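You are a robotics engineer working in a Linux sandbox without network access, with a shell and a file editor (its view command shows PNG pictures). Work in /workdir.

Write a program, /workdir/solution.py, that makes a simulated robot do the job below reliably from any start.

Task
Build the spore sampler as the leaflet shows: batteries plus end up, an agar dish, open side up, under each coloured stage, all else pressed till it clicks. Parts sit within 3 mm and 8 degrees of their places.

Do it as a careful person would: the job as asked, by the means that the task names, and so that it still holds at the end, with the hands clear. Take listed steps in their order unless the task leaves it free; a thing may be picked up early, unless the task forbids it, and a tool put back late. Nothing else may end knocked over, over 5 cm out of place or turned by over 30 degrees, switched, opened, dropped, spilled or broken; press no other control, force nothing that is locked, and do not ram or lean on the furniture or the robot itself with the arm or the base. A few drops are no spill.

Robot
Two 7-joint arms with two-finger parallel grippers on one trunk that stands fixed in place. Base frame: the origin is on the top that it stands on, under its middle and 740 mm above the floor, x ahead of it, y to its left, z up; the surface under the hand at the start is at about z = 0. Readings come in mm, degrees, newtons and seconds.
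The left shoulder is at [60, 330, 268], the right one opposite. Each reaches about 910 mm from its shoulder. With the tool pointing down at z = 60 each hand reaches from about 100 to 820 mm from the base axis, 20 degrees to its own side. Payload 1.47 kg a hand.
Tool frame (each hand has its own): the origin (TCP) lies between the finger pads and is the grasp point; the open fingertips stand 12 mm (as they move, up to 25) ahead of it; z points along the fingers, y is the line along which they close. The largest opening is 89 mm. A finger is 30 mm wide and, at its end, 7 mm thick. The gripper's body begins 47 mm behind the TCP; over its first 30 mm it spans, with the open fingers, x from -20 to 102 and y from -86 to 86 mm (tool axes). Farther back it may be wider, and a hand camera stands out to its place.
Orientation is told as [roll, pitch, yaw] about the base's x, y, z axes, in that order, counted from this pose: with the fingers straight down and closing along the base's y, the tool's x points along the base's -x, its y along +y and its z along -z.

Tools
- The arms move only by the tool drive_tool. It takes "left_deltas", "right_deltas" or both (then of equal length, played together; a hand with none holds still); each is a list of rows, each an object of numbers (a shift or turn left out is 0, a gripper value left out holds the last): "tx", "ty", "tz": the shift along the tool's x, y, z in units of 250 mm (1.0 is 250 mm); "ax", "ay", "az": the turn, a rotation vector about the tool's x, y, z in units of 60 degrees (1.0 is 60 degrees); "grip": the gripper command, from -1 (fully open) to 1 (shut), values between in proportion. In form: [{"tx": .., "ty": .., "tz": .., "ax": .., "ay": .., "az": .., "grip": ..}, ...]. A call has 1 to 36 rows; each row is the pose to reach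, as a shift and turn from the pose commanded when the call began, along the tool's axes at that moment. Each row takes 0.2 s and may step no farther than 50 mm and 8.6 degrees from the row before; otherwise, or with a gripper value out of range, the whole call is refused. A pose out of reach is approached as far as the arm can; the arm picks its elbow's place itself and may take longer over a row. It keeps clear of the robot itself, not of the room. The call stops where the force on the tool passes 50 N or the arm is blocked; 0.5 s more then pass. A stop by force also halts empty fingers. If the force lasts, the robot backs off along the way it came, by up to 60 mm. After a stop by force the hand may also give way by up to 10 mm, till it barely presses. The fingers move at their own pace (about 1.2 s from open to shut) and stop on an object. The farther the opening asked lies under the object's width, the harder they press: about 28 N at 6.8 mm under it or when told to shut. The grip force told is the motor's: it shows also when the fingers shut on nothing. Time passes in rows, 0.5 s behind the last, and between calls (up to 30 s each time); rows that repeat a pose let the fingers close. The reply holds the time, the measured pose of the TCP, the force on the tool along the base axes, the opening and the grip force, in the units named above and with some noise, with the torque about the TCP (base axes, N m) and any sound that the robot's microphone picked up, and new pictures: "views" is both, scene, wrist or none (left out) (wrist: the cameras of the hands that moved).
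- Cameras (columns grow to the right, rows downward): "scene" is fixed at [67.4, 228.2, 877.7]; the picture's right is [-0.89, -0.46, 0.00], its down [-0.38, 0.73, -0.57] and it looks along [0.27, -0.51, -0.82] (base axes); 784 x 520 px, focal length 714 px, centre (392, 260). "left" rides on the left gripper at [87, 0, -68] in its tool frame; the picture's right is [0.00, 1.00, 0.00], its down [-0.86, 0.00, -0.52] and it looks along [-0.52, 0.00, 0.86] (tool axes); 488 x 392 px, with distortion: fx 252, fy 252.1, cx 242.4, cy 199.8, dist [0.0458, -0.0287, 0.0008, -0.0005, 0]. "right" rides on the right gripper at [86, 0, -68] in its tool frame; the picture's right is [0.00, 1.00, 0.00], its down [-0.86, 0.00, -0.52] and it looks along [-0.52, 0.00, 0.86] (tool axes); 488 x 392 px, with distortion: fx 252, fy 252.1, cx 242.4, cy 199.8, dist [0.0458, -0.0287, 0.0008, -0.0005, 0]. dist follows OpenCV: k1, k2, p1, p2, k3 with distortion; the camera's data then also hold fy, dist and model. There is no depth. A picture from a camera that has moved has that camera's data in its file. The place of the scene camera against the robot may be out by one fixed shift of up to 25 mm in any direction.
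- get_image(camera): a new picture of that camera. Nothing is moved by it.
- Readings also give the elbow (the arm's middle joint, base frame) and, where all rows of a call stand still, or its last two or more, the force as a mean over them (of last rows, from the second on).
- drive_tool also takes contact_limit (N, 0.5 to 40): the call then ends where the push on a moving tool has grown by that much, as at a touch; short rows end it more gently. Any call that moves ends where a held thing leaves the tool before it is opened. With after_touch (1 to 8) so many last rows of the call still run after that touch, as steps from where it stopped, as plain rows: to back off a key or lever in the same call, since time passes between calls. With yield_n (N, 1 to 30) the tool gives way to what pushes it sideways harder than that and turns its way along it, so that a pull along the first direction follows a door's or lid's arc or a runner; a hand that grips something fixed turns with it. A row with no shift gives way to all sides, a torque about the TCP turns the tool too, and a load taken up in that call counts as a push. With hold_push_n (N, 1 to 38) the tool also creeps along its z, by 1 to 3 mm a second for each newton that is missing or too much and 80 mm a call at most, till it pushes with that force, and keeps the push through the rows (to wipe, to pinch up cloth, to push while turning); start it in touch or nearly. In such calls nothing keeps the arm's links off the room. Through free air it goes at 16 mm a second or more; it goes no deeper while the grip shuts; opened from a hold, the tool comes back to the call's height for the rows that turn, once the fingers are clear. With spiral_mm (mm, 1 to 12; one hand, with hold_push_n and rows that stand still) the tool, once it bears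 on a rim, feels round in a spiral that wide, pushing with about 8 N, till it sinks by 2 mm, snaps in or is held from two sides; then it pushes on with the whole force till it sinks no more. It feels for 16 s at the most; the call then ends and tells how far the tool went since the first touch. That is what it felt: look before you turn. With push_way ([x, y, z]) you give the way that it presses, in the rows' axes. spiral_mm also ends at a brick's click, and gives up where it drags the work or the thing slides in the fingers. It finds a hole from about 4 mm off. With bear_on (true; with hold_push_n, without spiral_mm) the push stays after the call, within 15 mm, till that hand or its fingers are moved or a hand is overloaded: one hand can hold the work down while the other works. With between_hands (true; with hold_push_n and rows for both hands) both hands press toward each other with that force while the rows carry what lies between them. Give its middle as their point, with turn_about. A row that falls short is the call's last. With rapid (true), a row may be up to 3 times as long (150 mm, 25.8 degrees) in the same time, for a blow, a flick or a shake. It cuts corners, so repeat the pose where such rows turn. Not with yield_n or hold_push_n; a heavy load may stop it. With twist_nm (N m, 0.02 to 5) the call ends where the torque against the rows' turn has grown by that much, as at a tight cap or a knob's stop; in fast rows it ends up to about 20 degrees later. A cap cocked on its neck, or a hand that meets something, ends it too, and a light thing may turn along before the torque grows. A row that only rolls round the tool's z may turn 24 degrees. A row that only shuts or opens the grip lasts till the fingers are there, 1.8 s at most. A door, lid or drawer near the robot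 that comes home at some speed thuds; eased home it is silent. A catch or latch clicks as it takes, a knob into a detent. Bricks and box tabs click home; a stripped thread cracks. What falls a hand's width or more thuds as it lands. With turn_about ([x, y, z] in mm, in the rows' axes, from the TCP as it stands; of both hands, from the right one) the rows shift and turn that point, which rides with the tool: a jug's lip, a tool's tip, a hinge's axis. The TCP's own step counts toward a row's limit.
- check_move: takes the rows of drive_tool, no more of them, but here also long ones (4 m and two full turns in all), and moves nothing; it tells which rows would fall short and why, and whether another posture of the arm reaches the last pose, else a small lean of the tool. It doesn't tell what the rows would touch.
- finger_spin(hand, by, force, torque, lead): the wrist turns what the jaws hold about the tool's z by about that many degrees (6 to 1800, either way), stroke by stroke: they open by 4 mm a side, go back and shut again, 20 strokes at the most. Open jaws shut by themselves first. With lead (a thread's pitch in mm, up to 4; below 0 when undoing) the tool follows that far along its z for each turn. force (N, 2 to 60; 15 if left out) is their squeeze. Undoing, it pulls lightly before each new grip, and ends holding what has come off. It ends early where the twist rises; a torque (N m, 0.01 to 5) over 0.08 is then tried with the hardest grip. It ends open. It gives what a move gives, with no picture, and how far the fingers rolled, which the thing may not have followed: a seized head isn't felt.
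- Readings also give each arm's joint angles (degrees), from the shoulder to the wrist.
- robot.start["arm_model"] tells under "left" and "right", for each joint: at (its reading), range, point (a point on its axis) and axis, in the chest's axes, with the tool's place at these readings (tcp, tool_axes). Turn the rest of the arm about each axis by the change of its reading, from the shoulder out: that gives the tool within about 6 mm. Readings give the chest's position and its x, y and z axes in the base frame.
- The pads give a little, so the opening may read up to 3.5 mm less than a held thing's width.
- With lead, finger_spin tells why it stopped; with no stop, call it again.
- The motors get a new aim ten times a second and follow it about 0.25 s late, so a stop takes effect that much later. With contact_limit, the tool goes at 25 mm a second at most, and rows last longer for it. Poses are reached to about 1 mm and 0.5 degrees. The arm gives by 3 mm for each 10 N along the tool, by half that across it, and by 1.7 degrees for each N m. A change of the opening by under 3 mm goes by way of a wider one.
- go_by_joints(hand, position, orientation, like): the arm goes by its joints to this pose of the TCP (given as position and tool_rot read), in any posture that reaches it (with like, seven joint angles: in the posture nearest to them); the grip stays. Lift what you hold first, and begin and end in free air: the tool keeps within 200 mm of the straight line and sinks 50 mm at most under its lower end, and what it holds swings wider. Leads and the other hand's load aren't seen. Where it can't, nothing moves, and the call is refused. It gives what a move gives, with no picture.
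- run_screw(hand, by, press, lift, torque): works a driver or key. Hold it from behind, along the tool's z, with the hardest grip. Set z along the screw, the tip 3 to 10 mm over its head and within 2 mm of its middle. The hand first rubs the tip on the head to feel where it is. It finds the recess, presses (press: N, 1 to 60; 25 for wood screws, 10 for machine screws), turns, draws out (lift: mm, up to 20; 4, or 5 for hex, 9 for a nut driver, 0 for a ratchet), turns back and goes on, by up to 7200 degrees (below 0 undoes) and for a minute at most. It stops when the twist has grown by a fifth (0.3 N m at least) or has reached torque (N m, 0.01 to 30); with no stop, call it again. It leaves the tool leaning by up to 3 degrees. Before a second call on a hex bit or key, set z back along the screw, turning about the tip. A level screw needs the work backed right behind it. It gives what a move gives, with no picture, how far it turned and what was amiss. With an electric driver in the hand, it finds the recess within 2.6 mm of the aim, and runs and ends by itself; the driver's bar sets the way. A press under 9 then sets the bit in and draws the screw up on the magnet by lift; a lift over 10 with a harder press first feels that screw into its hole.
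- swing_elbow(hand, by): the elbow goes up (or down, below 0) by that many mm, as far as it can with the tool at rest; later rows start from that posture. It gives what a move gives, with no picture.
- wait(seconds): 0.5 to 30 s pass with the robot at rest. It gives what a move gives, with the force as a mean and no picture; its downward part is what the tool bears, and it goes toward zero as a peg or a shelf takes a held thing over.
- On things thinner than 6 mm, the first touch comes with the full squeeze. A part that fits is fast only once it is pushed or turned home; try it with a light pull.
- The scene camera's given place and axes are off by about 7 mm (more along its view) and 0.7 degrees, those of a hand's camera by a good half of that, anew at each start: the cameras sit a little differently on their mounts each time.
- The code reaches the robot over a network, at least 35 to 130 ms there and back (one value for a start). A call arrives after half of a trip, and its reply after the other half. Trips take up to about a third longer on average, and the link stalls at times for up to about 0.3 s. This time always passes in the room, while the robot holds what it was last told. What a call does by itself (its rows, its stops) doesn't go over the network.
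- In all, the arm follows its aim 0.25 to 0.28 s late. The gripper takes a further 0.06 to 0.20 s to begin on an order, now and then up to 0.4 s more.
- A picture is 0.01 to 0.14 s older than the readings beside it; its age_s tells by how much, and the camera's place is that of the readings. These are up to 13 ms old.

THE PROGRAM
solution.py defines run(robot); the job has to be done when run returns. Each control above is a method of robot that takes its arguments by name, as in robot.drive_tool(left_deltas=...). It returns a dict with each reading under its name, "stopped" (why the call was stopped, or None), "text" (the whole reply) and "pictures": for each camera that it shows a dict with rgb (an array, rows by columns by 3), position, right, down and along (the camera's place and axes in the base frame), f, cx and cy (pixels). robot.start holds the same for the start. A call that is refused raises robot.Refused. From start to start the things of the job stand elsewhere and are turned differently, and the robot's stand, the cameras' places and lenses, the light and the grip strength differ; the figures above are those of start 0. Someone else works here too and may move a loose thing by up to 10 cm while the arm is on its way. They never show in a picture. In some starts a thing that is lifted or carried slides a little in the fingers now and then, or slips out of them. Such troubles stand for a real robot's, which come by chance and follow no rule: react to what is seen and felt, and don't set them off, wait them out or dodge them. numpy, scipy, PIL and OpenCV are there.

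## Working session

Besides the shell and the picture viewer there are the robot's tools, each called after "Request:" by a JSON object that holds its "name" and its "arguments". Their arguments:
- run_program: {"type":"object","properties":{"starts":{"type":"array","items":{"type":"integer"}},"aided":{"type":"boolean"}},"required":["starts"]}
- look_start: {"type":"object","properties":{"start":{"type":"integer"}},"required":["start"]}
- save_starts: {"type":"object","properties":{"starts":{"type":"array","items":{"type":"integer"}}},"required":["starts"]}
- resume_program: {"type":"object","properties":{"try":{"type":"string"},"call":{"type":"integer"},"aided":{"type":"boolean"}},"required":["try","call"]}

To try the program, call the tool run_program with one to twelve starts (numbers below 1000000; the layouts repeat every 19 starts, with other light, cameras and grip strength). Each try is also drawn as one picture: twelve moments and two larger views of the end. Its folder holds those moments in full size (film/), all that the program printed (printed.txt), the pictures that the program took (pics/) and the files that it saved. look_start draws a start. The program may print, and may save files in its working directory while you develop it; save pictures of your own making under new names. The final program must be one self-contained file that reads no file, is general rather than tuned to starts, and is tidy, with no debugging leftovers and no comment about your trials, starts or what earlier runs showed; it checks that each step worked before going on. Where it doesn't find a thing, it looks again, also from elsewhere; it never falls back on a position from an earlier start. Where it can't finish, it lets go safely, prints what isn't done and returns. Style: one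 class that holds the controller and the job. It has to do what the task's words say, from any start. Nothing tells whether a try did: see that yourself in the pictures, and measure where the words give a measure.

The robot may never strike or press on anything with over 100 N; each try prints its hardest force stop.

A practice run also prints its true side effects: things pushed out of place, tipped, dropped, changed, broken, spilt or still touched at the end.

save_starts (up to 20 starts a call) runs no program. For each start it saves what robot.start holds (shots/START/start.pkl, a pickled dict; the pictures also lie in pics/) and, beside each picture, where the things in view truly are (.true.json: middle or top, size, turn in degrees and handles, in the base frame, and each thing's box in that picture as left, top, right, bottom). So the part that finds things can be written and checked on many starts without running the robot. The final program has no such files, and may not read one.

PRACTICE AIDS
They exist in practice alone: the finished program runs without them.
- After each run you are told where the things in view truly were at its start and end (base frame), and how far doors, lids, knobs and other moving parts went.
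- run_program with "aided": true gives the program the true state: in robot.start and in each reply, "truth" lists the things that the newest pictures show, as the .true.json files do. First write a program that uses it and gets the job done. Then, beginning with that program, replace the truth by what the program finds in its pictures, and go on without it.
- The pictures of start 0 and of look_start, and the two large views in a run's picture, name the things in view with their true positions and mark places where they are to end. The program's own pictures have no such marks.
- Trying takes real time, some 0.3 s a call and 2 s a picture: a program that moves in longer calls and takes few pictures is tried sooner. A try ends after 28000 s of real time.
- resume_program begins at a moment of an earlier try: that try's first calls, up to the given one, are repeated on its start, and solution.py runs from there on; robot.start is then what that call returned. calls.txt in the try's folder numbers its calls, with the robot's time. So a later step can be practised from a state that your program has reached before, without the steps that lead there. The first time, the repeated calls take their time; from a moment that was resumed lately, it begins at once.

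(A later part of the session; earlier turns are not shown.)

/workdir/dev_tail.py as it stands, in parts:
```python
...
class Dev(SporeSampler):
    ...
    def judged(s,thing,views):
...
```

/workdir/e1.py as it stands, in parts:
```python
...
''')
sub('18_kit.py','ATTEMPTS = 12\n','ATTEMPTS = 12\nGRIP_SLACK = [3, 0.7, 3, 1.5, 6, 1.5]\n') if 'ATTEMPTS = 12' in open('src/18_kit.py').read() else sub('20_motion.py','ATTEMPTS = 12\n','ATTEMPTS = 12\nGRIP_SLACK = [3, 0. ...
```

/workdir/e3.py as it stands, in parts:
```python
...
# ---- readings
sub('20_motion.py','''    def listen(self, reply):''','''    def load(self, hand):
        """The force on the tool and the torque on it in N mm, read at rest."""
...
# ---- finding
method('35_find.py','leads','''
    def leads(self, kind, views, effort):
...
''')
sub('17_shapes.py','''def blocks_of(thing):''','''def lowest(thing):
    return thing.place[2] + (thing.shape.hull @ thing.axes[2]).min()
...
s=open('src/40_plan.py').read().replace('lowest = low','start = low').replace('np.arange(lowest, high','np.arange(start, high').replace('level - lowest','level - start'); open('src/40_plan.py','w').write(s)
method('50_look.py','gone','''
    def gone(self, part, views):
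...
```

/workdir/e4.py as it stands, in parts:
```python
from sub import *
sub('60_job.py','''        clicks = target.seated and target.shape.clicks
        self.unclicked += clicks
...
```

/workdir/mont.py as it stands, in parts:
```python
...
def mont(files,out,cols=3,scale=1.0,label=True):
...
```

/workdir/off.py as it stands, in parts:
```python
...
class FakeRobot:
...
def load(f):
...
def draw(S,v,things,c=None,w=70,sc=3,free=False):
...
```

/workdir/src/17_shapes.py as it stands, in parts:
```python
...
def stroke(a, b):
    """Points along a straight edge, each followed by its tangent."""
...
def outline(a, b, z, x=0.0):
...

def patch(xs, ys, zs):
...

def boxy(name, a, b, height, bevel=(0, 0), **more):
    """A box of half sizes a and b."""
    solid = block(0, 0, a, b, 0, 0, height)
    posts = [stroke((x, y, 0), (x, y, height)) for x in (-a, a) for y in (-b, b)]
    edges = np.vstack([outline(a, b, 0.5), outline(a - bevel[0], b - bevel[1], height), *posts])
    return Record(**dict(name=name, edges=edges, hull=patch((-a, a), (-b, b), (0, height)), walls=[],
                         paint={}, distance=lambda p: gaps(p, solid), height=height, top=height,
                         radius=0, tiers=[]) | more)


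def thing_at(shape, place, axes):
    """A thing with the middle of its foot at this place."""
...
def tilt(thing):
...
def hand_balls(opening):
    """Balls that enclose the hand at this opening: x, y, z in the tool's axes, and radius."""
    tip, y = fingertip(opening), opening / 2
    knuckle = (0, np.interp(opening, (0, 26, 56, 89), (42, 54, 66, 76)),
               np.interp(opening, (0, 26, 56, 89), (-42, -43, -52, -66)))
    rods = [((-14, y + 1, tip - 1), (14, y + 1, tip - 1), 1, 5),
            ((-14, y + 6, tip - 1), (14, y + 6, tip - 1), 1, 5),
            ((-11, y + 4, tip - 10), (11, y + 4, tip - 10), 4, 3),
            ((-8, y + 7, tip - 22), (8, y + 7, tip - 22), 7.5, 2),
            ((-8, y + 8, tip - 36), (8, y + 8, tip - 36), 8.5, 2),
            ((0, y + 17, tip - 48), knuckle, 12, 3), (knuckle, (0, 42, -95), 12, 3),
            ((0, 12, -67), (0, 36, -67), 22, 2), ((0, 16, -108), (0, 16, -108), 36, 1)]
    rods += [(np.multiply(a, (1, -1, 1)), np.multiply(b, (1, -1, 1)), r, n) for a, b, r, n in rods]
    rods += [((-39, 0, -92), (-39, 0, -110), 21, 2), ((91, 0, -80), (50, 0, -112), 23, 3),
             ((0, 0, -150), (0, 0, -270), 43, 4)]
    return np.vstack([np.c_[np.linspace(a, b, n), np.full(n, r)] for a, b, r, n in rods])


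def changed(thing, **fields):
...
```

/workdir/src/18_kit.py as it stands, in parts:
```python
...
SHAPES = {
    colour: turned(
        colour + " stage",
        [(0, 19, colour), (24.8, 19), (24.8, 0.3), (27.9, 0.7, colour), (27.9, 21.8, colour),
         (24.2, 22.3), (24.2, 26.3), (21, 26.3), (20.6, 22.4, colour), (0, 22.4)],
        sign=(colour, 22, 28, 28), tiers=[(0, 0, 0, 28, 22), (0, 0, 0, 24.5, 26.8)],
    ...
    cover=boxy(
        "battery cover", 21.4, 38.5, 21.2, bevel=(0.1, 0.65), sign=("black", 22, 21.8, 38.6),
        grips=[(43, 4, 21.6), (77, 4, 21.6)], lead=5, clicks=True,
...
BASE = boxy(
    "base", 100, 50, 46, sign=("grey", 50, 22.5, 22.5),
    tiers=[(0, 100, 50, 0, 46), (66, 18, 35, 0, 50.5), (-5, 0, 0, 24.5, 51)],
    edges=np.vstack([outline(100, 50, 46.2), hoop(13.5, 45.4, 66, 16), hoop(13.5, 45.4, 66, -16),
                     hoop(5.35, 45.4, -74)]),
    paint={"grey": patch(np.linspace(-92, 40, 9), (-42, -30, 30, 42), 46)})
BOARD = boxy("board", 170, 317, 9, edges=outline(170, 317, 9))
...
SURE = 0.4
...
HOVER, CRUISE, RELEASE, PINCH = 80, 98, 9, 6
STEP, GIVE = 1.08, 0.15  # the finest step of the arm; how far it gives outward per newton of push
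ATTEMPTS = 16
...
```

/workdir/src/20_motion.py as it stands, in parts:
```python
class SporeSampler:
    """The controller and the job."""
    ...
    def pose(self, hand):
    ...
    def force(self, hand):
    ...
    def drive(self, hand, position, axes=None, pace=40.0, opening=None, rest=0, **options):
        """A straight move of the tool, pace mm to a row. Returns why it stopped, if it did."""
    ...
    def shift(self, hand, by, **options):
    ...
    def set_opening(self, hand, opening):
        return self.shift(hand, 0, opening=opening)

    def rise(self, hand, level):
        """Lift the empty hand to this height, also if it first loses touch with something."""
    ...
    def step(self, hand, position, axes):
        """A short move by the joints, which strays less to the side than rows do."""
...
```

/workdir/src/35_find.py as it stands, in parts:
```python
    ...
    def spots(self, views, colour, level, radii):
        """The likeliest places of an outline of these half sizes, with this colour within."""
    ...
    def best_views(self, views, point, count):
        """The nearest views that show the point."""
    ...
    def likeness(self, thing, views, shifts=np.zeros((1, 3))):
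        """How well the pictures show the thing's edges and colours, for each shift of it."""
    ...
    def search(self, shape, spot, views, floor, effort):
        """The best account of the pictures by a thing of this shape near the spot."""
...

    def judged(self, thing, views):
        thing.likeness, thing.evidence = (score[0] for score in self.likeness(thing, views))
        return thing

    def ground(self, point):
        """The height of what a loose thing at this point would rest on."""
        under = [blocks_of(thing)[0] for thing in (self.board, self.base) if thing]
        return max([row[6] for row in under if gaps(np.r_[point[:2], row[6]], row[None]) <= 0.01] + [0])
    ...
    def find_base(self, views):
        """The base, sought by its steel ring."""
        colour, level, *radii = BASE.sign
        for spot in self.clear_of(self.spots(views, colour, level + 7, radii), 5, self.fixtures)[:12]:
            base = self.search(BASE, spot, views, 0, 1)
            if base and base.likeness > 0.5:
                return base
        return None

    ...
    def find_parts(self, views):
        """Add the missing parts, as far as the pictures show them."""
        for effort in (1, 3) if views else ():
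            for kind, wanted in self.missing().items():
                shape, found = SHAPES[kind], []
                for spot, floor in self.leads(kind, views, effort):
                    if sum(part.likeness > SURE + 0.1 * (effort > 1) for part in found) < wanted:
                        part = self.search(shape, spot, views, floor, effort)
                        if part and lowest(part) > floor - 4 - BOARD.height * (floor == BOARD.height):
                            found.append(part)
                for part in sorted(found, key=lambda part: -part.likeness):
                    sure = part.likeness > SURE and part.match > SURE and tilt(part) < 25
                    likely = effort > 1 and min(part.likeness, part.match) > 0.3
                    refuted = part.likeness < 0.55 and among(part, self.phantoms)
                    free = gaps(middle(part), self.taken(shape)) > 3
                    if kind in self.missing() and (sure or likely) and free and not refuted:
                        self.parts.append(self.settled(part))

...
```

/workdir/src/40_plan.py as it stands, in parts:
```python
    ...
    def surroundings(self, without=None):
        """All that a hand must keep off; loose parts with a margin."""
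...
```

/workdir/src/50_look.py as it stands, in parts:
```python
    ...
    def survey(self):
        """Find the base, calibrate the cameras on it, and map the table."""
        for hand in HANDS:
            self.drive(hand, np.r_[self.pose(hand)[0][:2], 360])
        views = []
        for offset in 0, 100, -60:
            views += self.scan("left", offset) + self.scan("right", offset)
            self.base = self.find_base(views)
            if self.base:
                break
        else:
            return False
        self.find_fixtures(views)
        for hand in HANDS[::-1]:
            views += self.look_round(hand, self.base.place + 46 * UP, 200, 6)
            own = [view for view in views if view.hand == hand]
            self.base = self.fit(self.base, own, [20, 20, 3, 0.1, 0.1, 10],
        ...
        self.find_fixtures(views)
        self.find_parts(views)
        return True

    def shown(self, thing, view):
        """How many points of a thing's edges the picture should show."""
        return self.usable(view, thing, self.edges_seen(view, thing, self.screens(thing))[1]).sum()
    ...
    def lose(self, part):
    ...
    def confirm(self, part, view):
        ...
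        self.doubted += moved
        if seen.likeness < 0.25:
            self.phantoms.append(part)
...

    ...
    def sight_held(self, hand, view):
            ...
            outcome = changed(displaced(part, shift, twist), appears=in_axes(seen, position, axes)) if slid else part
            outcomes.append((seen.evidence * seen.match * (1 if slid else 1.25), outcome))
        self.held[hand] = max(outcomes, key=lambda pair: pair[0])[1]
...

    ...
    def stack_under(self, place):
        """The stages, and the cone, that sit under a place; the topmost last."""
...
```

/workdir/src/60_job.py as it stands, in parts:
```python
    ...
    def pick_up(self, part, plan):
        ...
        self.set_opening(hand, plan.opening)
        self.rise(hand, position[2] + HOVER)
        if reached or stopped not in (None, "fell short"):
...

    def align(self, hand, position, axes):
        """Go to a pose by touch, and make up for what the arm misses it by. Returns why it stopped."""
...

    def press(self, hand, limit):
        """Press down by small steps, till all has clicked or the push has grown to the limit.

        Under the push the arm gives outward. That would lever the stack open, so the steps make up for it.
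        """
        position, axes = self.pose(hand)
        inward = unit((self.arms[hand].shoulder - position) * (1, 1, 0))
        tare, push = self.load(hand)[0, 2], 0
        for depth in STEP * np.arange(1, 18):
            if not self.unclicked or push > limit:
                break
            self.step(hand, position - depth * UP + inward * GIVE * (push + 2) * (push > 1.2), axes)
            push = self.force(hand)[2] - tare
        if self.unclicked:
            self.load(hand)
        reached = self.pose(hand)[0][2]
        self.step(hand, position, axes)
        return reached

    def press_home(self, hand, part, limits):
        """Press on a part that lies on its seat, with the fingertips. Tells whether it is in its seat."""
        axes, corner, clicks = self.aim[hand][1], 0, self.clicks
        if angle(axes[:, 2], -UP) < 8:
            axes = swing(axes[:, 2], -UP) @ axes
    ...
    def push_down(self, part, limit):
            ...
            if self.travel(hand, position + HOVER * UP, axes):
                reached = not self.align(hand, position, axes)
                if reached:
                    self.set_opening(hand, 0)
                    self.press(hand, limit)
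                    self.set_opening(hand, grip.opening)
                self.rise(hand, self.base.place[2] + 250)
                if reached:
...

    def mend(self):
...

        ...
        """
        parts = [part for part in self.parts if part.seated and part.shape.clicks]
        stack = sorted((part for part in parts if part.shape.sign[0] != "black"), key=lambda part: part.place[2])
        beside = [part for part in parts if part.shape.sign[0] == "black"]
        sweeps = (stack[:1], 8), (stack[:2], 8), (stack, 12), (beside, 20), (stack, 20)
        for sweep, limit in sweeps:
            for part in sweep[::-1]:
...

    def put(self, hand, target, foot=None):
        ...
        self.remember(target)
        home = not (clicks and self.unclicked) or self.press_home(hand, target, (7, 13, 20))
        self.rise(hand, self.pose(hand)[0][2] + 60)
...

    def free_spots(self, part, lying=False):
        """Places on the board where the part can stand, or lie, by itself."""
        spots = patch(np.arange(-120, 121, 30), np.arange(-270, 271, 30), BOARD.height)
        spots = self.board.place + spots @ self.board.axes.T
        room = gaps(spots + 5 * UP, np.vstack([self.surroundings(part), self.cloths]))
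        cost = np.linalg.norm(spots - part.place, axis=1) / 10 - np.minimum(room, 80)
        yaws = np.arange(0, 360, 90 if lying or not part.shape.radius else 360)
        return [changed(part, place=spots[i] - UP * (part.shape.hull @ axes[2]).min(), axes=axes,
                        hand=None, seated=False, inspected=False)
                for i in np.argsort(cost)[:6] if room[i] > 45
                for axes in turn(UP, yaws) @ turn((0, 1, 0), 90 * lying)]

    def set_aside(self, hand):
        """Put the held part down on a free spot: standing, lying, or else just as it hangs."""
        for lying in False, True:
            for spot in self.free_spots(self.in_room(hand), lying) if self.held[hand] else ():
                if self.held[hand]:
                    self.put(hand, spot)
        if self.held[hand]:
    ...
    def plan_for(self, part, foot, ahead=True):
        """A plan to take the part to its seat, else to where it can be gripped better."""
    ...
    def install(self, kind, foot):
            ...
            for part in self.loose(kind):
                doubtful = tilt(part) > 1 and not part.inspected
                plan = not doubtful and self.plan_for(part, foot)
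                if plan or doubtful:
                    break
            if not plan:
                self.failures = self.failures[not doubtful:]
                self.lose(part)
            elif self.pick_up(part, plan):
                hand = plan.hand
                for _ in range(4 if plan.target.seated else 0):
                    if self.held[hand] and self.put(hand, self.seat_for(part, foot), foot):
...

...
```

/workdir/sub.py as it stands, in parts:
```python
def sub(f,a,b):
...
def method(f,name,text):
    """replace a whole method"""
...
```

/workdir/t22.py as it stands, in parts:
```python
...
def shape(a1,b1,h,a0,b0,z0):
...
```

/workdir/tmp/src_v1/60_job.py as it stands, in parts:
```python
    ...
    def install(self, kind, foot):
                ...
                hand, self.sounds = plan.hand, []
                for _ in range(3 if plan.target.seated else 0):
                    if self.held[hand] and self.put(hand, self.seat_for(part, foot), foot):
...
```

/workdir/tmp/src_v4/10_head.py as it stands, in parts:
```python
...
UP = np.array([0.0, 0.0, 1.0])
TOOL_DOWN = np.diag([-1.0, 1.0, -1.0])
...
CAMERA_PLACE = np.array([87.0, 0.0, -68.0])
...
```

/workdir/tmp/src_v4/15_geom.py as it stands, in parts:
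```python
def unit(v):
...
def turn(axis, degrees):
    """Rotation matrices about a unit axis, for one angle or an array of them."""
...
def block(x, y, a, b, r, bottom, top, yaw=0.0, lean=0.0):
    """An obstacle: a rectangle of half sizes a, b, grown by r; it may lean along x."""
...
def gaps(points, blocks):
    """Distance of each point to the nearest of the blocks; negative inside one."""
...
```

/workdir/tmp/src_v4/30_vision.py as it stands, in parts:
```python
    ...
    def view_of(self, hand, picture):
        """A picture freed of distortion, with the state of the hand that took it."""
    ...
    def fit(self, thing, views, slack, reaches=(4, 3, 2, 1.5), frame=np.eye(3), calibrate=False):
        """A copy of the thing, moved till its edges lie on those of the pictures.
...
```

View /workdir/tmp/m.png

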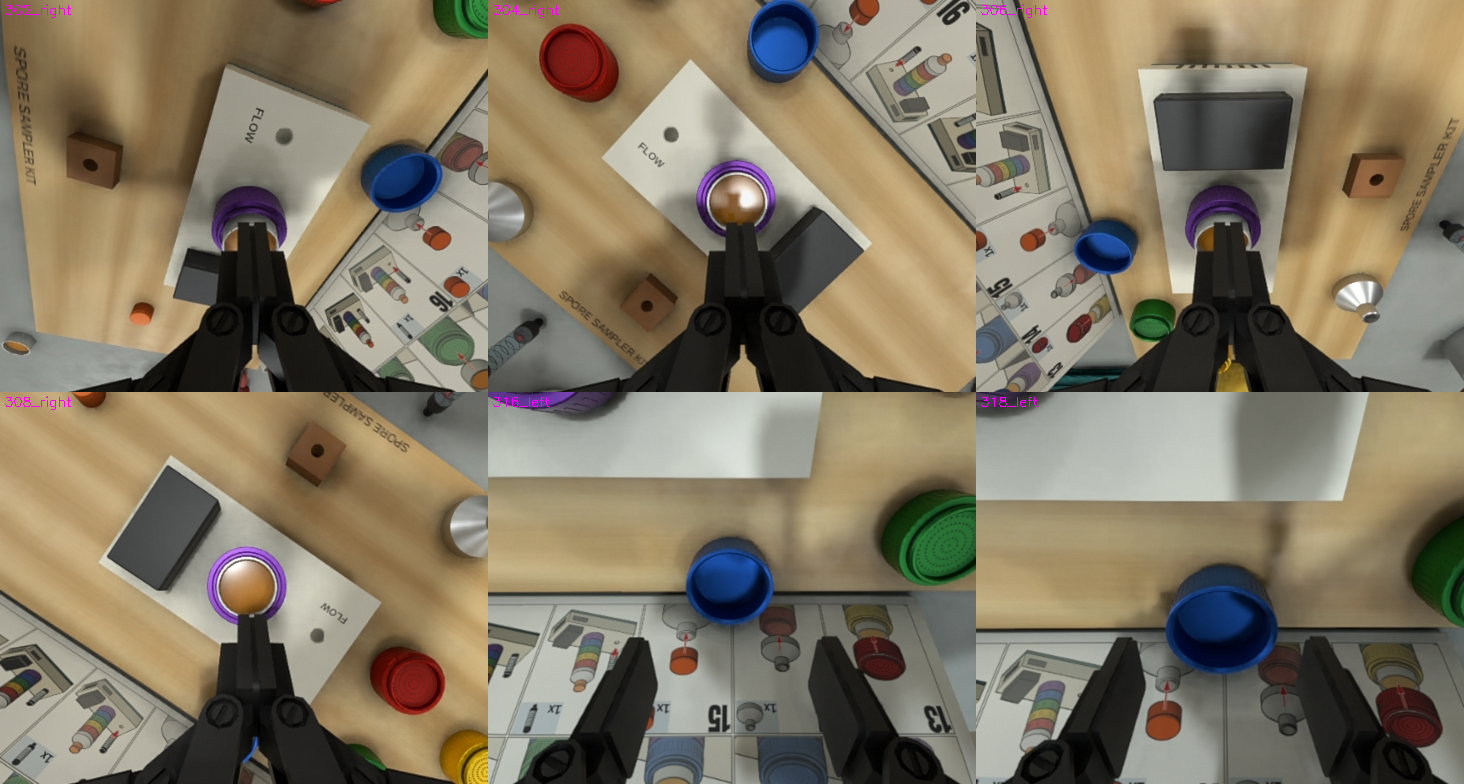

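```bash
cd /workdir; cat > rp.py <<'E'
"""views from a run's pics folder (no meta.pkl)"""
from off import *
import json,re
from PIL import Image
def runviews(name,L):
    S=SporeSampler(FakeRobot(pickle.load(open('shots/%d/start.pkl'%L,'rb'))))
    log=open('runs/%s/log.txt'%name).read()
    m=re.search(r"mounts (.*)",log).group(1); S.mount=eval(m,dict(array=np.array))
    b=re.search(r"survey base (\[.*?\]) yaw (\S+)",log); S.base=thing_at(BASE,eval(b.group(1)),turn(UP,float(b.group(2))))
    files=sorted(glob.glob('runs/%s/pics/*.png'%name),key=lambda f:int(f.split('/')[-1].split('_')[0]))[3:]
    def view(n,opening=60):
        f=files[n]; p=json.load(open(f[:-3]+'json')); p['rgb']=np.array(Image.open(f).convert('RGB')); h=f.split('_')[-1][:-4]
        C=np.array([p[k] for k in('right','down','along')]).T
        Ct=np.array([[0,1,0],[-.855,0,-.518],[-.518,0,.855]]).T
        u,_,v=np.linalg.svd(C@Ct.T); R=u@v; pos=np.array(p['position'])-R@CAMERA_PLACE
        S.state=dict(S.state); S.state[h+'_position']=pos; S.state[h+'_tool_rot']=Rotation.from_matrix(R@TOOL_DOWN).as_euler('xyz',degrees=True); S.state[h+'_gripper_width']=opening
        return S.view_of(h,p)
    return S,view
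E
cat > t50.py <<'E'
from rp import *
S,view=runviews('029_start50',50%19)
V=[view(n,0) for n in (65,66,67,68)]; C=[view(69,68),view(70,68)]
sh=SHAPES['blue']
up=thing_at(sh,[510.6,-213.9,9],np.eye(3)); dn=thing_at(sh,[510.6,-213.9,35.3],turn((0,1,0),180))
for name,vs in (('round',V),('c1',C[:1]),('c2',C[1:])):
    for t in up,dn:
        r=S.judged(S.fit(t,vs,[4,4,3,8,8,8],(5,3,2,1.5)),vs); print(name,r.place,tilt(r),r.likeness,r.evidence,r.match)
sp=S.spots(V,'blue',26.5,(28,28))[:3]; print(sp)
for s in sp[:1]:
  for e in 1,3:
    r=S.search(sh,s,V,9,e); print(r.place,tilt(r),r.likeness,r.evidence,r.match)
mont([draw(S,v,[t],w=60,sc=2) for t in (up,dn) for v in V[:3]+C],'tmp/m.png',5)
E
python3 t50.py
```

```text
round [ 510.96 -213.77    8.6 ] 1.070712939737719 0.40899174564892743 9.218205790095496 0.37951204233413127
round [ 510.66 -213.82   35.92] 179.67076425890315 0.5777370823149216 9.322421128235522 0.7247110604373521
c1 [ 510.76 -214.22    8.77] 0.5212341841032611 0.37367644424069496 4.857793775129035 0.4026883738280753
c1 [ 511.55 -214.26   35.44] 179.58548742687648 0.47797693460445534 4.4399555060909055 0.602363670081423
c2 [ 512.63 -213.99    8.2 ] 3.3137066879471577 0.3486281642757225 4.572215510156618 0.3521471080738445
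c2 [ 511.98 -214.48   35.17] 179.89090997143032 0.4675532007884042 4.304862639044714 0.3730239131088768
[[ 516. -213.]
 [ 381.  -99.]
 [ 393. -273.]]
[ 510.7  -213.87   13.45] 11.777178668637752 0.4575482324654871 10.17980552815152 0.3591831066916066
[ 510.7  -213.87   13.45] 11.777178668637752 0.4575482324654871 10.17980552815152 0.3591831066916066
```

View /workdir/tmp/m.png

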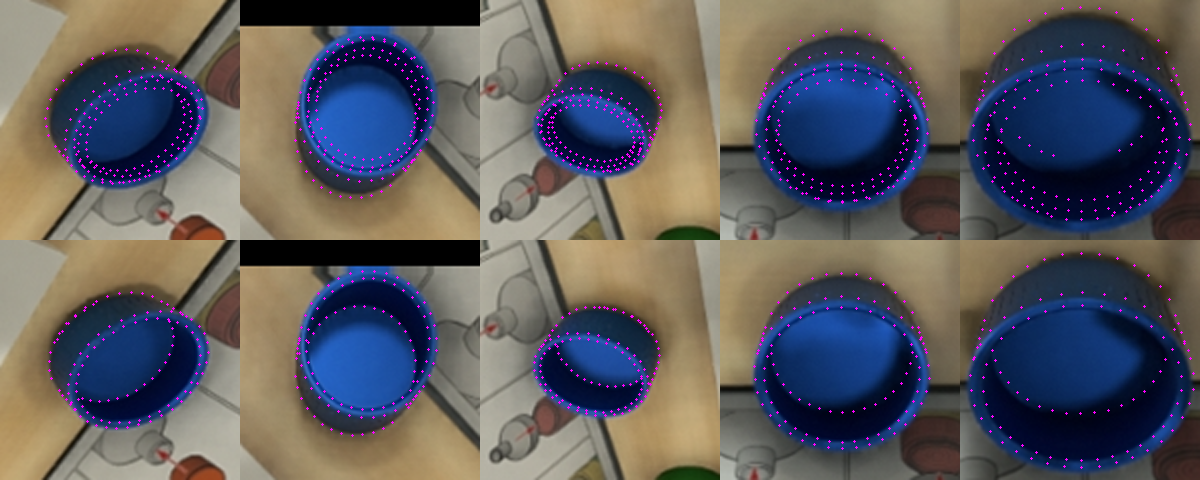

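```bash
cd /workdir; for d in runs/01[1-9]_* runs/029_*; do [ -f $d/log.txt ] || continue; awk -v d=$d '/== install/{k=$NF} /left the tool/{print d,k,$1; p=1} p&&/found/{print "    ",$0; p=0}' $d/log.txt | cut -c1-170; done; grep -h "held v" runs/029_*/log.txt | grep -v "change \[0.0, 0.0, 0.0\]" | cut -c1-170
```

```text
runs/011_start3 battery 92
runs/011_start3 battery 93
     102 203s   found [33, 36] battery [384.5, -162.8, 21.8] tilt 90.1 like 0.58 match 0.85 ERR[1.0, 0.8, -0.2] tilt90 cpu 12
runs/011_start6 cover 782
     792 1048s   found [112, 115] battery cover [420.6, -313.0, 9.0] tilt 0.0 like 0.79 match 0.83  cpu 3
runs/012_start2  214
     260 351s   found [36, 49] inlet cone [195.5, -81.7, 35.9] tilt 89.7 like 0.33 match 0.26 ERR[-306.5, -1.6, -5.0] tilt35 cpu 18
runs/012_start3  81
runs/012_start3  123
runs/012_start3  160
     164 206s GO refused right [169.9, 187.0, 140.0] it found no way there; nothing moved
runs/014_start44 battery 71
     80 164s   found [28, 31] battery [302.6, -139.4, 9.0] tilt 0.0 like 0.39 match 0.75 ERR[0.6, 0.6, -0.1] tilt0 cpu 30
runs/014_start49 cover 152
     161 284s   found [48, 51] battery cover [254.1, -424.0, 6.4] tilt 13.6 like 0.47 match 0.65  cpu 3
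runs/029_start50 blue 264
     273 428s   found [65, 68] blue stage [510.6, -213.9, 9.0] tilt 0.0 like 0.47 match 0.40 ERR[-0.4, 1.1, -0.5] tilt180 cpu 1
runs/029_start50 blue 408
     418 664s   found [91, 94] blue stage [404.3, -461.6, 36.1] tilt 179.9 like 0.65 match 0.65 ERR[0.3, 1.4, -0.4] tilt180 cpu 3
runs/029_start50 blue 432
     441 704s   found [98, 101] blue stage [383.5, -425.5, 9.0] tilt 0.0 like 0.63 match 0.75 ERR[0.5, 1.5, -0.5] tilt0 cpu 2
runs/029_start53 green 323
     333 484s   found [80, 83] green stage [259.9, 140.9, 9.0] tilt 0.0 like 0.65 match 0.70 ERR[-0.1, -0.1, -0.5] tilt0 cpu 1
runs/029_start53 green 345
     354 512s   found [87, 90] green stage [224.8, 133.6, 9.0] tilt 0.0 like 0.66 match 0.69 ERR[-1.2, -0.4, -0.5] tilt0 cpu 1
runs/029_start53 yellow 426
     435 612s   found [105, 108] yellow stage [392.3, 126.2, 9.0] tilt 0.0 like 0.64 match 0.82 ERR[-0.7, -0.8, -0.5] tilt0 cpu 1
runs/029_start55 blue 289
     298 473s   found [69, 72] blue stage [476.7, 145.1, 9.0] tilt 0.0 like 0.67 match 0.88 ERR[-0.3, -0.9, -0.5] tilt0 cpu 1
runs/029_start56 blue 252
     261 402s   found [63, 66] blue stage [358.3, 83.4, 9.0] tilt 0.0 like 0.59 match 0.77 ERR[-0.7, -0.6, -0.5] tilt0 cpu 1
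162 285s   held v45 agar dish [394.6, -274.7, 135.6] tilt 0.7 like 0.66 match 0.91 ERR[1.5, 0.3, -0.9] tilt0 change [-1.7, -1.0, -1.4] 0.7 deg
166 291s   held v46 agar dish [393.7, -273.0, 64.5] tilt 0.3 like 0.66 match 0.91 ERR[1.8, 0.0, 0.0] tilt0 change [1.4, 0.5, 1.6] 0.6 deg
316 489s   held v75 blue stage [394.9, -272.7, 90.5] tilt 5.4 like 0.32 match 0.29 ERR[1.3, 1.2, 2.0] tilt180 change [-1.8, -0.6, -2.2] 5.3 deg
406 648s   held v90 blue stage [420.6, -457.8, 89.3] tilt 13.7 like 0.25 match 0.15 ERR[1.5, 0.6, 0.4] tilt167 change [-1.9, 0.3, -1.0] 13.9 deg
604 906s   held v136 dust cap [453.7, -29.1, 271.0] tilt 0.4 like 0.55 match 0.65 ERR[0.7, 1.0, -2.1] tilt0 change [-1.7, -0.0, 2.0] 0.6 deg
688 1012s   held v141 flow meter [461.7, 37.8, 120.8] tilt 0.0 like 0.49 match 0.77 ERR[-0.3, -0.2, 0.2] tilt0 change [-1.3, -1.3, 1.2] 0.2 deg
140 253s   held v45 battery cover [386.7, -145.9, 150.0] tilt 19.1 like 0.61 match 0.80  change [-15.1, -0.4, -7.2] 19.1 deg
141 272s   held v45 battery cover [402.1, -195.4, 129.4] tilt 30.1 like 0.35 match 0.46  change [10.0, -0.6, -3.2] 30.0 deg
145 277s   held v46 battery cover [401.0, -196.1, 67.6] tilt 15.4 like 0.35 match 0.46  change [-0.2, -0.1, -6.9] 15.5 deg
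152 287s   held v47 battery cover [406.5, -196.2, 132.1] tilt 10.2 like 0.35 match 0.46  change [-4.3, 0.1, 12.6] 10.2 deg
583 793s   held v119 dust cap [393.8, -126.1, 271.6] tilt 2.8 like 0.57 match 0.86 ERR[1.2, -0.3, -1.6] tilt0 change [-0.7, 0.2, 0.6] 2.8 deg
629 855s   held v124 flow meter [392.1, -58.7, 120.7] tilt 0.5 like 0.49 match 0.91 ERR[0.4, -0.9, 0.1] tilt0 change [-1.7, 0.1, 1.2] 0.6 deg
413 676s   held v108 yellow stage [394.7, 21.8, 129.5] tilt 1.3 like 0.67 match 0.48 ERR[1.7, -2.5, -3.0] tilt3 change [-2.7, -0.3, 2.6] 1.4 deg
844 1286s   held v137 flow meter [391.2, 90.2, 122.2] tilt 0.2 like 0.49 match 0.87 ERR[-0.7, -0.9, -0.4] tilt0 change [-2.2, -0.8, 0.4] 0.2 deg
```

```bash
cd /workdir; cat t26.py | head -30; echo ----; cat t47.py; echo ---; cat sub.py; echo ---; cat mock.py | head -70
```

```text
from off import *
cal=pickle.load(open('tmp/cal.pkl','rb')); byname={s.name:s for s in SHAPES.values()}
def scene(L,d='tmp'):
    S,V,T=load(sets()[L]); t=[t for t in T if 'base' in t['name']][0]; S.mount=cal[L]
    S.base=thing_at(BASE,np.r_[t['centre'][:2],t['foot_top_z'][0]],turn(UP,t['yaw'])); S.find_fixtures(V)
    for n,p,a in pickle.load(open(d+'/parts%d.pkl'%L,'rb')): S.parts.append(S.settled(thing_at(byname[n],p,a)))
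    S.active='left'; return S,V,T
if __name__=='__main__':
  for L in (4,5,13):
    for d in ('tmp/src_v1','tmp'):
        S,V,T=scene(L,d); p=[p for p in S.parts if tilt(p)>60][0]; print(L,d,p.place,p.axes[:,2])
    for hold in S.holds(p):
        r=[]
        for h in HANDS:
            w=S.ways(h,hold,p,(hold.width,hold.width+7)); 
            if w: r.append((h,'%.1f'%w[0].cost,'pitch %.0f'%angle(w[0].axes[:,2],-UP),'seat',len(S.ways(h,hold,S.seat_for(p,(66,16,12)),(26,35))),'free',[len(S.ways(h,hold,t,(26,35))) for t in S.free_spots(p)]))
        if r: print('  lean %.0f'%angle(hold.axes[:,2],-UP),hold.place,r)
----
from t26 import *
S=scene(4)[0]
b=[p for p in S.parts if p.shape.name=='battery']
p=[p for p in b if tilt(p)>45][0]; S.forget([p for p in b if p is not p][0]) if 0 else None
S.forget([q for q in b if q is not p][0])
print('orig',p.place,len(S.grips(p)),[(x.hand,round(x.cost,1),x.hold.width,x.opening,int(angle(x.way.axes[:,2],-UP))) for x in S.grips(p)[:5]], S.board.place)
p=changed(p,axes=turn(UP,heading(p.axes[:,2]))@turn((0,1,0),91)); p.place=np.array([189.3,-296.6,12.6]); S.remember(p)
for hold in S.holds(p):
  for hand in HANDS:
    openings=(hold.width,hold.width+7); turns=np.arange(0,360,15)
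    axes=p.axes@turn(UP,turns)@hold.axes.T; positions=p.place-axes@hold.place
    balls=np.vstack([hand_balls(o) for o in openings]); centres,radii=positions[:,None]+balls[:,:3]@axes.transpose(0,2,1),balls[:,3]
    room=(S.room_for(centres,radii,S.surroundings(p))-3*(radii>10)).min(1)
    floor=np.minimum(S.room_for(centres,radii,blocks_of(S.board)),centres[...,2]-radii).min(1)
    q,lim=S.inverse(hand,np.vstack([positions,positions+HOVER*UP]),np.vstack([axes,axes])); c,r=S.body(hand,q,openings[-1:])
    a1=S.room_for(c,r,S.parked[OTHER[hand]]).min(1).reshape(2,-1).min(0); a2=(S.room_for(c[:,-7:],r[-7:],S.surroundings(p)).min(1)-8).reshape(2,-1).min(0); lim=lim.reshape(2,-1).min(0)
    sc=np.min([room-.5,floor-.5,a1+3,a2+3,lim-1],0); sc[axes[:,2,2]>0]=-999; i=sc.argmax()
    if sc[i]>-14: print(hand,'w',hold.width,'lean %.0f'%angle(hold.axes[:,2],-UP),hold.place,'tool',axes[i][:,2],'room %.1f floor %.1f self %.1f arm %.1f lim %.0f'%(room[i],floor[i],a1[i],a2[i],lim[i]))
---
def sub(f,a,b):
    f='/workdir/src/'+f; s=open(f).read(); assert s.count(a)==1,(f,s.count(a),a); open(f,'w').write(s.replace(a,b))
def method(f,name,text):
    """replace a whole method"""
    import re
    f='/workdir/src/'+f; s=open(f).read(); m=re.search(r'(    @staticmethod\n)?    def %s\(.*?(?=\n\n    (def |@|# -)|\n\n\n|\n\Z)'%name,s,re.S); assert m,name
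    s=s[:m.start()]+text.strip('\n')+s[m.end():] if text else s[:m.start()]+s[m.end():].lstrip('\n')
    open(f,'w').write(s)
---
"""kinematic mock: no vision, tests planning/travel/job logic"""
from off import *
exec(compile(open('dev_tail.py').read(),'tail','exec'))
cal=pickle.load(open('tmp/cal.pkl','rb')); byname={s.name:s for s in SHAPES.values()}
class Mock:
    Refused=RuntimeError
    def __init__(s,start): s.start=start; s.st={k:v for k,v in start.items() if k not in('pictures','truth')}; s.st['t']=0
    def setpose(s,h,p,R,q=None):
        s.st[h+'_position']=list(p); s.st[h+'_tool_rot']=Rotation.from_matrix(R@TOOL_DOWN).as_euler('xyz',degrees=True).tolist()
        if q is None:
            q,l=s.S.inverse(h,p,R); q=q[0]
            if l[0]<0: print('   !! drive beyond reach',h,p,l)
        s.st[h+'_joint angles']=list(q)
    def drive_tool(s,contact_limit=None,**k):
        (key,rows),=k.items(); h=key.split('_')[0]; p,R=s.S.pose(h); r=rows[-1]; heard=None; stopped=None
        p=p+R@np.array([r['tx'],r['ty'],r['tz']])*250; R=R@spin(np.array([r['ax'],r['ay'],r['az']])*60)
        s.setpose(h,p,R); s.st['t']+=0.5+0.2*len(rows)
        if 'grip' in r: s.st[h+'_gripper_width']=(1-r['grip'])*44.4 if r['grip']<1 else s.S.w
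        return dict(s.st,stopped=stopped,heard=heard)
    def go_by_joints(s,hand,position,orientation,like):
        s.st['t']+=1+np.abs(np.array(like)-s.S.joints(hand)).max()/30
        s.setpose(hand,position,Rotation.from_euler('xyz',orientation,degrees=True).as_matrix()@TOOL_DOWN,like); return dict(s.st,stopped=None,heard='snap' if s.S.trace and len(s.S.trace)>6 and s.S.unclicked else None)
    def wait(s,seconds): return dict(s.st,stopped=None)
class M(Dev):
    limit=3000
    def snap(s,h): s.meta.append(0); return Record(n=len(s.meta),hand=h)
    def sight(s,t,v,sl): return changed(t,likeness=1)
    def sight_held(s,h,v): pass
    def sight_grip(s,h): pass
    def gone(s,p,v): return False
    def shown(s,p,v): return 99
    def sits(s,h,p): return True
    def grip(s,h,p,w): s.w=w; return super().grip(h,p,w)
    def lose(s,p): s.look_round(s.active,middle(p),240,4); p.inspected=True
    def take_stock(s,v): return []
    def survey(s):
        base,parts,fx,s.base,s.parts,s.fixtures=s.base,s.parts,s.fixtures,None,[],s.fixtures[:6]
        for hand in HANDS: s.drive(hand,np.r_[s.pose(hand)[0][:2],360])
        n=[len(s.scan(h)) for h in HANDS]; s.base,s.fixtures=base,fx
        n+=[len(s.look_round(h,base.place+46*UP,200,6)) for h in HANDS[::-1]]; s.parts=parts
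        s.say('views',n,brief=True); return True
for L,f in sets().items():
    if sys.argv[1:] and str(L) not in sys.argv[1:]: continue
    S0,V,T=load(f); t=[t for t in T if 'base' in t['name']][0]; S0.mount=cal[L]
    S0.base=thing_at(BASE,np.r_[t['centre'][:2],t['foot_top_z'][0]],turn(UP,t['yaw'])); S0.find_fixtures(V)
    R=Mock(S0.robot.start); S=R.S=M(R)
    S.base,S.board,S.fixtures,S.cloths=S0.base,S0.board,S0.fixtures,S0.cloths
    for n,p,a in pickle.load(open('tmp/parts%d.pkl'%L,'rb')): S.parts.append(S.settled(thing_at(byname[n],p,a)))
    t0=time.time(); print('L',L,end=' '); S.build(); print('\n'.join(S.brief)); print('t %.0f calls %d pics %d cpu %.0f'%(S.t,S.ncall,len(S.meta),time.time()-t0),flush=True)
    open('tmp/mock%d.txt'%L,'w').write('\n'.join(S.lines))
```

```bash
cd /workdir; cp -r src tmp/src_v5; cat > e6.py <<'E'
from sub import *
# --- shapes: hollow cover
sub('17_shapes.py','''def boxy(name, a, b, height, bevel=(0, 0), **more):
    """A box of half sizes a and b."""
    solid = block(0, 0, a, b, 0, 0, height)
    posts = [stroke((x, y, 0), (x, y, height)) for x in (-a, a) for y in (-b, b)]
    edges = np.vstack([outline(a, b, 0.5), outline(a - bevel[0], b - bevel[1], height), *posts])
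    return Record(**dict(name=name, edges=edges, hull=patch((-a, a), (-b, b), (0, height)), walls=[],
                         paint={}, distance=lambda p: gaps(p, solid), height=height, top=height,
                         radius=0, tiers=[]) | more)
''','''def boxy(name, a, b, height, bevel=(0, 0), wall=0, **more):
    """A box of half sizes a and b. With a wall's thickness, it is open at the bottom."""
    solid = block(0, 0, a, b, 0, 0, height)
    hollow = block(0, 0, a - wall, b - wall, 0, -20, height - wall) if wall else solid[:0]
    edges = [outline(a, b, 0.5), outline(a - bevel[0], b - bevel[1], height)]
    edges += [stroke((x, y, 0), (x, y, height)) for x in (-a, a) for y in (-b, b)]
    edges += [outline(a - wall, b - wall, 0.5)] * (wall > 0)

    def distance(p):
        return np.maximum(gaps(p, solid), -gaps(p, hollow))

    return Record(**dict(name=name, edges=np.vstack(edges), hull=patch((-a, a), (-b, b), (0, height)),
                         walls=[], paint={}, distance=distance, height=height, top=height, radius=0,
                         tiers=[]) | more)
''')
sub('18_kit.py','bevel=(0.1, 0.65), sign','bevel=(0.1, 0.65), wall=3, sign')
sub('17_shapes.py','''            ((0, 12, -67), (0, 36, -67), 22, 2), ((0, 16, -108), (0, 16, -108), 36, 1)]
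''','''            ((0, 12, -67), (0, 36, -67), 22, 2), ((0, 16, -108), (0, 16, -108), 36, 1),
            ((15, 6, -52), (15, 30, -52), 8, 3), ((-15, 6, -52), (-15, 30, -52), 8, 3)]
''')
sub('18_kit.py','STEP, GIVE = 1.08, 0.15','STEP, GIVE = 1.08, 0.18')
# --- search
method('35_find.py','stances','''
    @staticmethod
    def stances(shape):
        """The ways that a thing may be turned where it rests: upright, upside down, lying, leaning."""
        def ways(lean, step, axis=(0, 1, 0), end=360):
            return list(turn(UP, np.arange(0, end, step)) @ turn(axis, lean))

        if shape is BASE:
            return [ways(0, 4)]
        if not shape.radius:
            upright = ways(0, 9, end=180) + ways(14, 12) + ways(10, 12, (1, 0, 0))
            return [upright, [axes @ turn((1, 0, 0), 180) for axes in upright],
                    ways(90, 9, end=180) + ways(90, 9, (1, 0, 0), 180)]
        return [ways(0, 360) + ways(18, 60), ways(180, 360) + ways(160, 60),
                ways(90, 15) + ways(123, 20) * (shape is SHAPES["cone"]),
                ways(38, 30) + ways(62, 24) + ways(138, 30)]
''')
method('35_find.py','search','''
    def search(self, shape, spot, views, floor, thorough=False):
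        """The best account of the pictures by a thing of this shape near the spot."""
        views = self.best_views(views, np.r_[spot[:2], floor + shape.height / 2], 1 if shape is BASE else 4)
        shifts = patch(*[np.arange(-12, 13, 3)] * 2, 0)
        slack = [9, 9, 15, 0, 0, 5] if shape is BASE else [4, 4, 3, 8, 8, 8]
        best = None
        for rank, stances in enumerate(self.stances(shape) if views else ()):
            if rank > 1 and (not thorough or best.likeness > SURE and best.match > 0.55):
                break
            guesses = []
            for axes in stances:
                place = spot[:2] - axes[:2, 2] * shape.height / 2
                guess = thing_at(shape, np.r_[place, floor - (shape.hull @ axes[2]).min()], axes)
                evidence = self.likeness(guess, views, shifts)[1]
                guess.place += shifts[evidence.argmax()]
                guesses.append((evidence.max(), guess))
            for _, guess in sorted(guesses, key=lambda pair: -pair[0])[:2 if rank == 1 else 3]:
                found = self.judged(self.fit(guess, views, slack, (5, 3, 2, 1.5)), views)
                best = found if not best or found.merit > best.merit else best
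        return best
''')
method('35_find.py','judged','''
    def judged(self, thing, views):
        """A fitted thing, with its likeness and its merit against other accounts of the same pictures."""
        thing.likeness, evidence = (score[0] for score in self.likeness(thing, views))
        thing.merit = evidence * thing.match
        return thing
''')
sub('35_find.py','self.search(BASE, spot, views, 0, 1)','self.search(BASE, spot, views, 0)')
sub('35_find.py','self.search(shape, spot, views, floor, effort)','self.search(shape, spot, views, floor, effort > 1)')
sub('50_look.py','seen.evidence * seen.match * (1 if slid else 1.25)','seen.merit * (1 if slid else 1.25)')
sub('50_look.py','if seen.likeness < 0.25:','if seen.likeness < (0.25 if seen.match < 0.45 else 0.12):')
sub('50_look.py','''        self.find_parts(views)
        return True
''','''        self.find_parts(views)
        for part in self.parts:
            part.inspected = tilt(part) < 1
        return True
''')
# --- motion
sub('20_motion.py','''        return self.shift(hand, 0, opening=opening)''','''        """Move the fingers. The tool is aimed at where it is, so that it stays there."""
        return self.drive(hand, self.pose(hand)[0], opening=opening)''')
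# --- job
method('60_job.py','press','''
    def press(self, hand, limit):
        """Press down by small steps, till it clicks or the push has grown to the limit.

        Under the push the arm gives outward. That would lever the stack open, so the steps
        make up for it. Returns the height that the tool came down to.
        """
        position, axes = self.pose(hand)
        inward = unit((self.arms[hand].shoulder - position) * (1, 1, 0))
        clicks, tare, push, free = self.clicks, self.load(hand)[0, 2], 0, position
        for depth in STEP * np.arange(1, 18):
            if self.clicks > clicks or push > limit:
                break
            self.step(hand, position - depth * UP + inward * GIVE * (push + 2) * (push > 1.2), axes)
            push = self.force(hand)[2] - tare
            free = position - depth * UP if push < 1.2 else free
        if self.clicks == clicks:
            self.load(hand)
        reached = self.pose(hand)[0][2]
        self.step(hand, free, axes)
        self.step(hand, position, axes)
        return reached
''')
sub('60_job.py','''                reached = not self.align(hand, position, axes)
                if reached:''','''                self.align(hand, position, axes)
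                reached = np.linalg.norm(self.pose(hand)[0] - position) < 2
                if reached:''')
sub('60_job.py','''                self.rise(hand, self.base.place[2] + 250)''','''                self.rise(hand, position[2] + HOVER)''')
sub('60_job.py','''        parts = [part for part in self.parts if part.seated and part.shape.clicks]
        stack = sorted((part for part in parts if part.shape.sign[0] != "black"), key=lambda part: part.place[2])
        beside = [part for part in parts if part.shape.sign[0] == "black"]
        sweeps = (stack[:1], 8), (stack[:2], 8), (stack, 12), (beside, 20), (stack, 20)
        for sweep, limit in sweeps:''','''        stack = self.stack_under(self.base.place)
        others = [part for part in self.parts if part.seated and part.shape.clicks and not part.shape.tiers]
        for sweep, limit in (stack[:1], 8), (stack[:2], 8), (stack, 12), (others, 20), (stack, 20):''')
sub('60_job.py','(7, 13, 20)','(7, 10, 14, 20)')
sub('60_job.py','''                doubtful = tilt(part) > 1 and not part.inspected
                plan = not doubtful and self.plan_for(part, foot)
                if plan or doubtful:
                    break
            if not plan:
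                self.failures = self.failures[not doubtful:]
                self.lose(part)''','''                plan = part.inspected and self.plan_for(part, foot)
                if plan or not part.inspected:
                    break
            if not plan:
                if part.inspected:
                    del self.failures[:1]
                self.lose(part)''')
sub('60_job.py','range(4 if plan.target.seated else 0)','range(3 if plan.target.seated else 0)')
method('60_job.py','free_spots','''
    def free_spots(self, part, lying=False):
        """Places on the board where the part can stand, or lie, by itself."""
        spots = patch(np.arange(-120, 121, 30), np.arange(-270, 271, 30), BOARD.height)
        spots = self.board.place + spots @ self.board.axes.T
        room = gaps(spots + 5 * UP, np.vstack([self.surroundings(part), self.cloths]))
        cost = np.linalg.norm(spots - part.place, axis=1) / 10 - np.minimum(room, 80)
        if part.hand:
            cost += np.abs(np.linalg.norm(spots - self.arms[part.hand].shoulder, axis=1) - 500) ** 2 / 1000
        chosen = []
        for i in np.argsort(cost):
            if room[i] > 45 and all(np.linalg.norm(spots[i] - spot) > 50 for spot in chosen):
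                chosen.append(spots[i])
        yaws = np.arange(0, 360, 90 if lying or not part.shape.radius else 360)
        return [changed(part, place=spot - UP * (part.shape.hull @ axes[2]).min(), axes=axes,
                        hand=None, seated=False, inspected=False)
                for spot in chosen[:6] for axes in turn(UP, yaws) @ turn((0, 1, 0), 90 * lying)]
''')
E
python3 e6.py && python3 t50.py && sed -i 's/r.evidence/r.merit/g' t50.py; python3 t50.py | tail -3; cat t15.py
```

```text
from off import *
cal=pickle.load(open('tmp/cal.pkl','rb'))
def kind(n):
    for k in SHAPES:
        if k in n.split() and not (k=='battery' and 'cover' in n): return k
Ls=[int(a) for a in sys.argv[1:]]
for L,f in sets().items():
    if Ls and L not in Ls: continue
    S,V,T=load(f); t=[t for t in T if 'base' in t['name']][0]
    S.mount=cal[L]
    S.base=S.fit(thing_at(BASE,np.r_[t['centre'][:2],t['foot_top_z'][0]],turn(UP,t['yaw'])),V,[2,2,1,0,0,2])
    t0=time.time(); S.find_fixtures(V); S.find_parts(V)
    o='L%d %ds parts %d'%(L,time.time()-t0,len(S.parts))
    for p in S.parts:
        k=kind(p.shape.name+' x') or ('battery' if p.shape.name=='battery' else 'cover'); tt=[t for t in T if kind(t['name'])==k]
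        d=[np.linalg.norm(middle(p)-t['centre']) for t in tt]
        bad=tt and (min(d)>3.5 or abs(tilt(p)-tt[np.argmin(d)]['tilt'])>8)
        if bad or p.likeness<0.4 or p.match<0.45: o+=' | %s l%.2f m%.2f'%(k,p.likeness,p.match)+('[!%.0fmm tilt %.0f/%s @%s]'%(min(d),tilt(p),tt[np.argmin(d)]['tilt'],tt[np.argmin(d)]['centre']) if bad else '')
    print(o,flush=True)
    pickle.dump([(p.shape.name,p.place,p.axes) for p in S.parts],open('tmp/parts%d.pkl'%L,'wb'))Traceback (most recent call last):
  File "/workdir/t50.py", line 8, in <module>
    r=S.judged(S.fit(t,vs,[4,4,3,8,8,8],(5,3,2,1.5)),vs); print(name,r.place,tilt(r),r.likeness,r.evidence,r.match)
                                                                                                ^^^^^^^^^^
AttributeError: 'types.SimpleNamespace' object has no attribute 'evidence'
Traceback (most recent call last):
  File "/workdir/t50.py", line 8, in <module>
    r=S.judged(S.fit(t,vs,[4,4,3,8,8,8],(5,3,2,1.5)),vs); print(name,r.place,tilt(r),r.likeness,r.evidence,r.match)
                                                                                                ^^^^^^^^^^
AttributeError: 'types.SimpleNamespace' object has no attribute 'evidence'
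```

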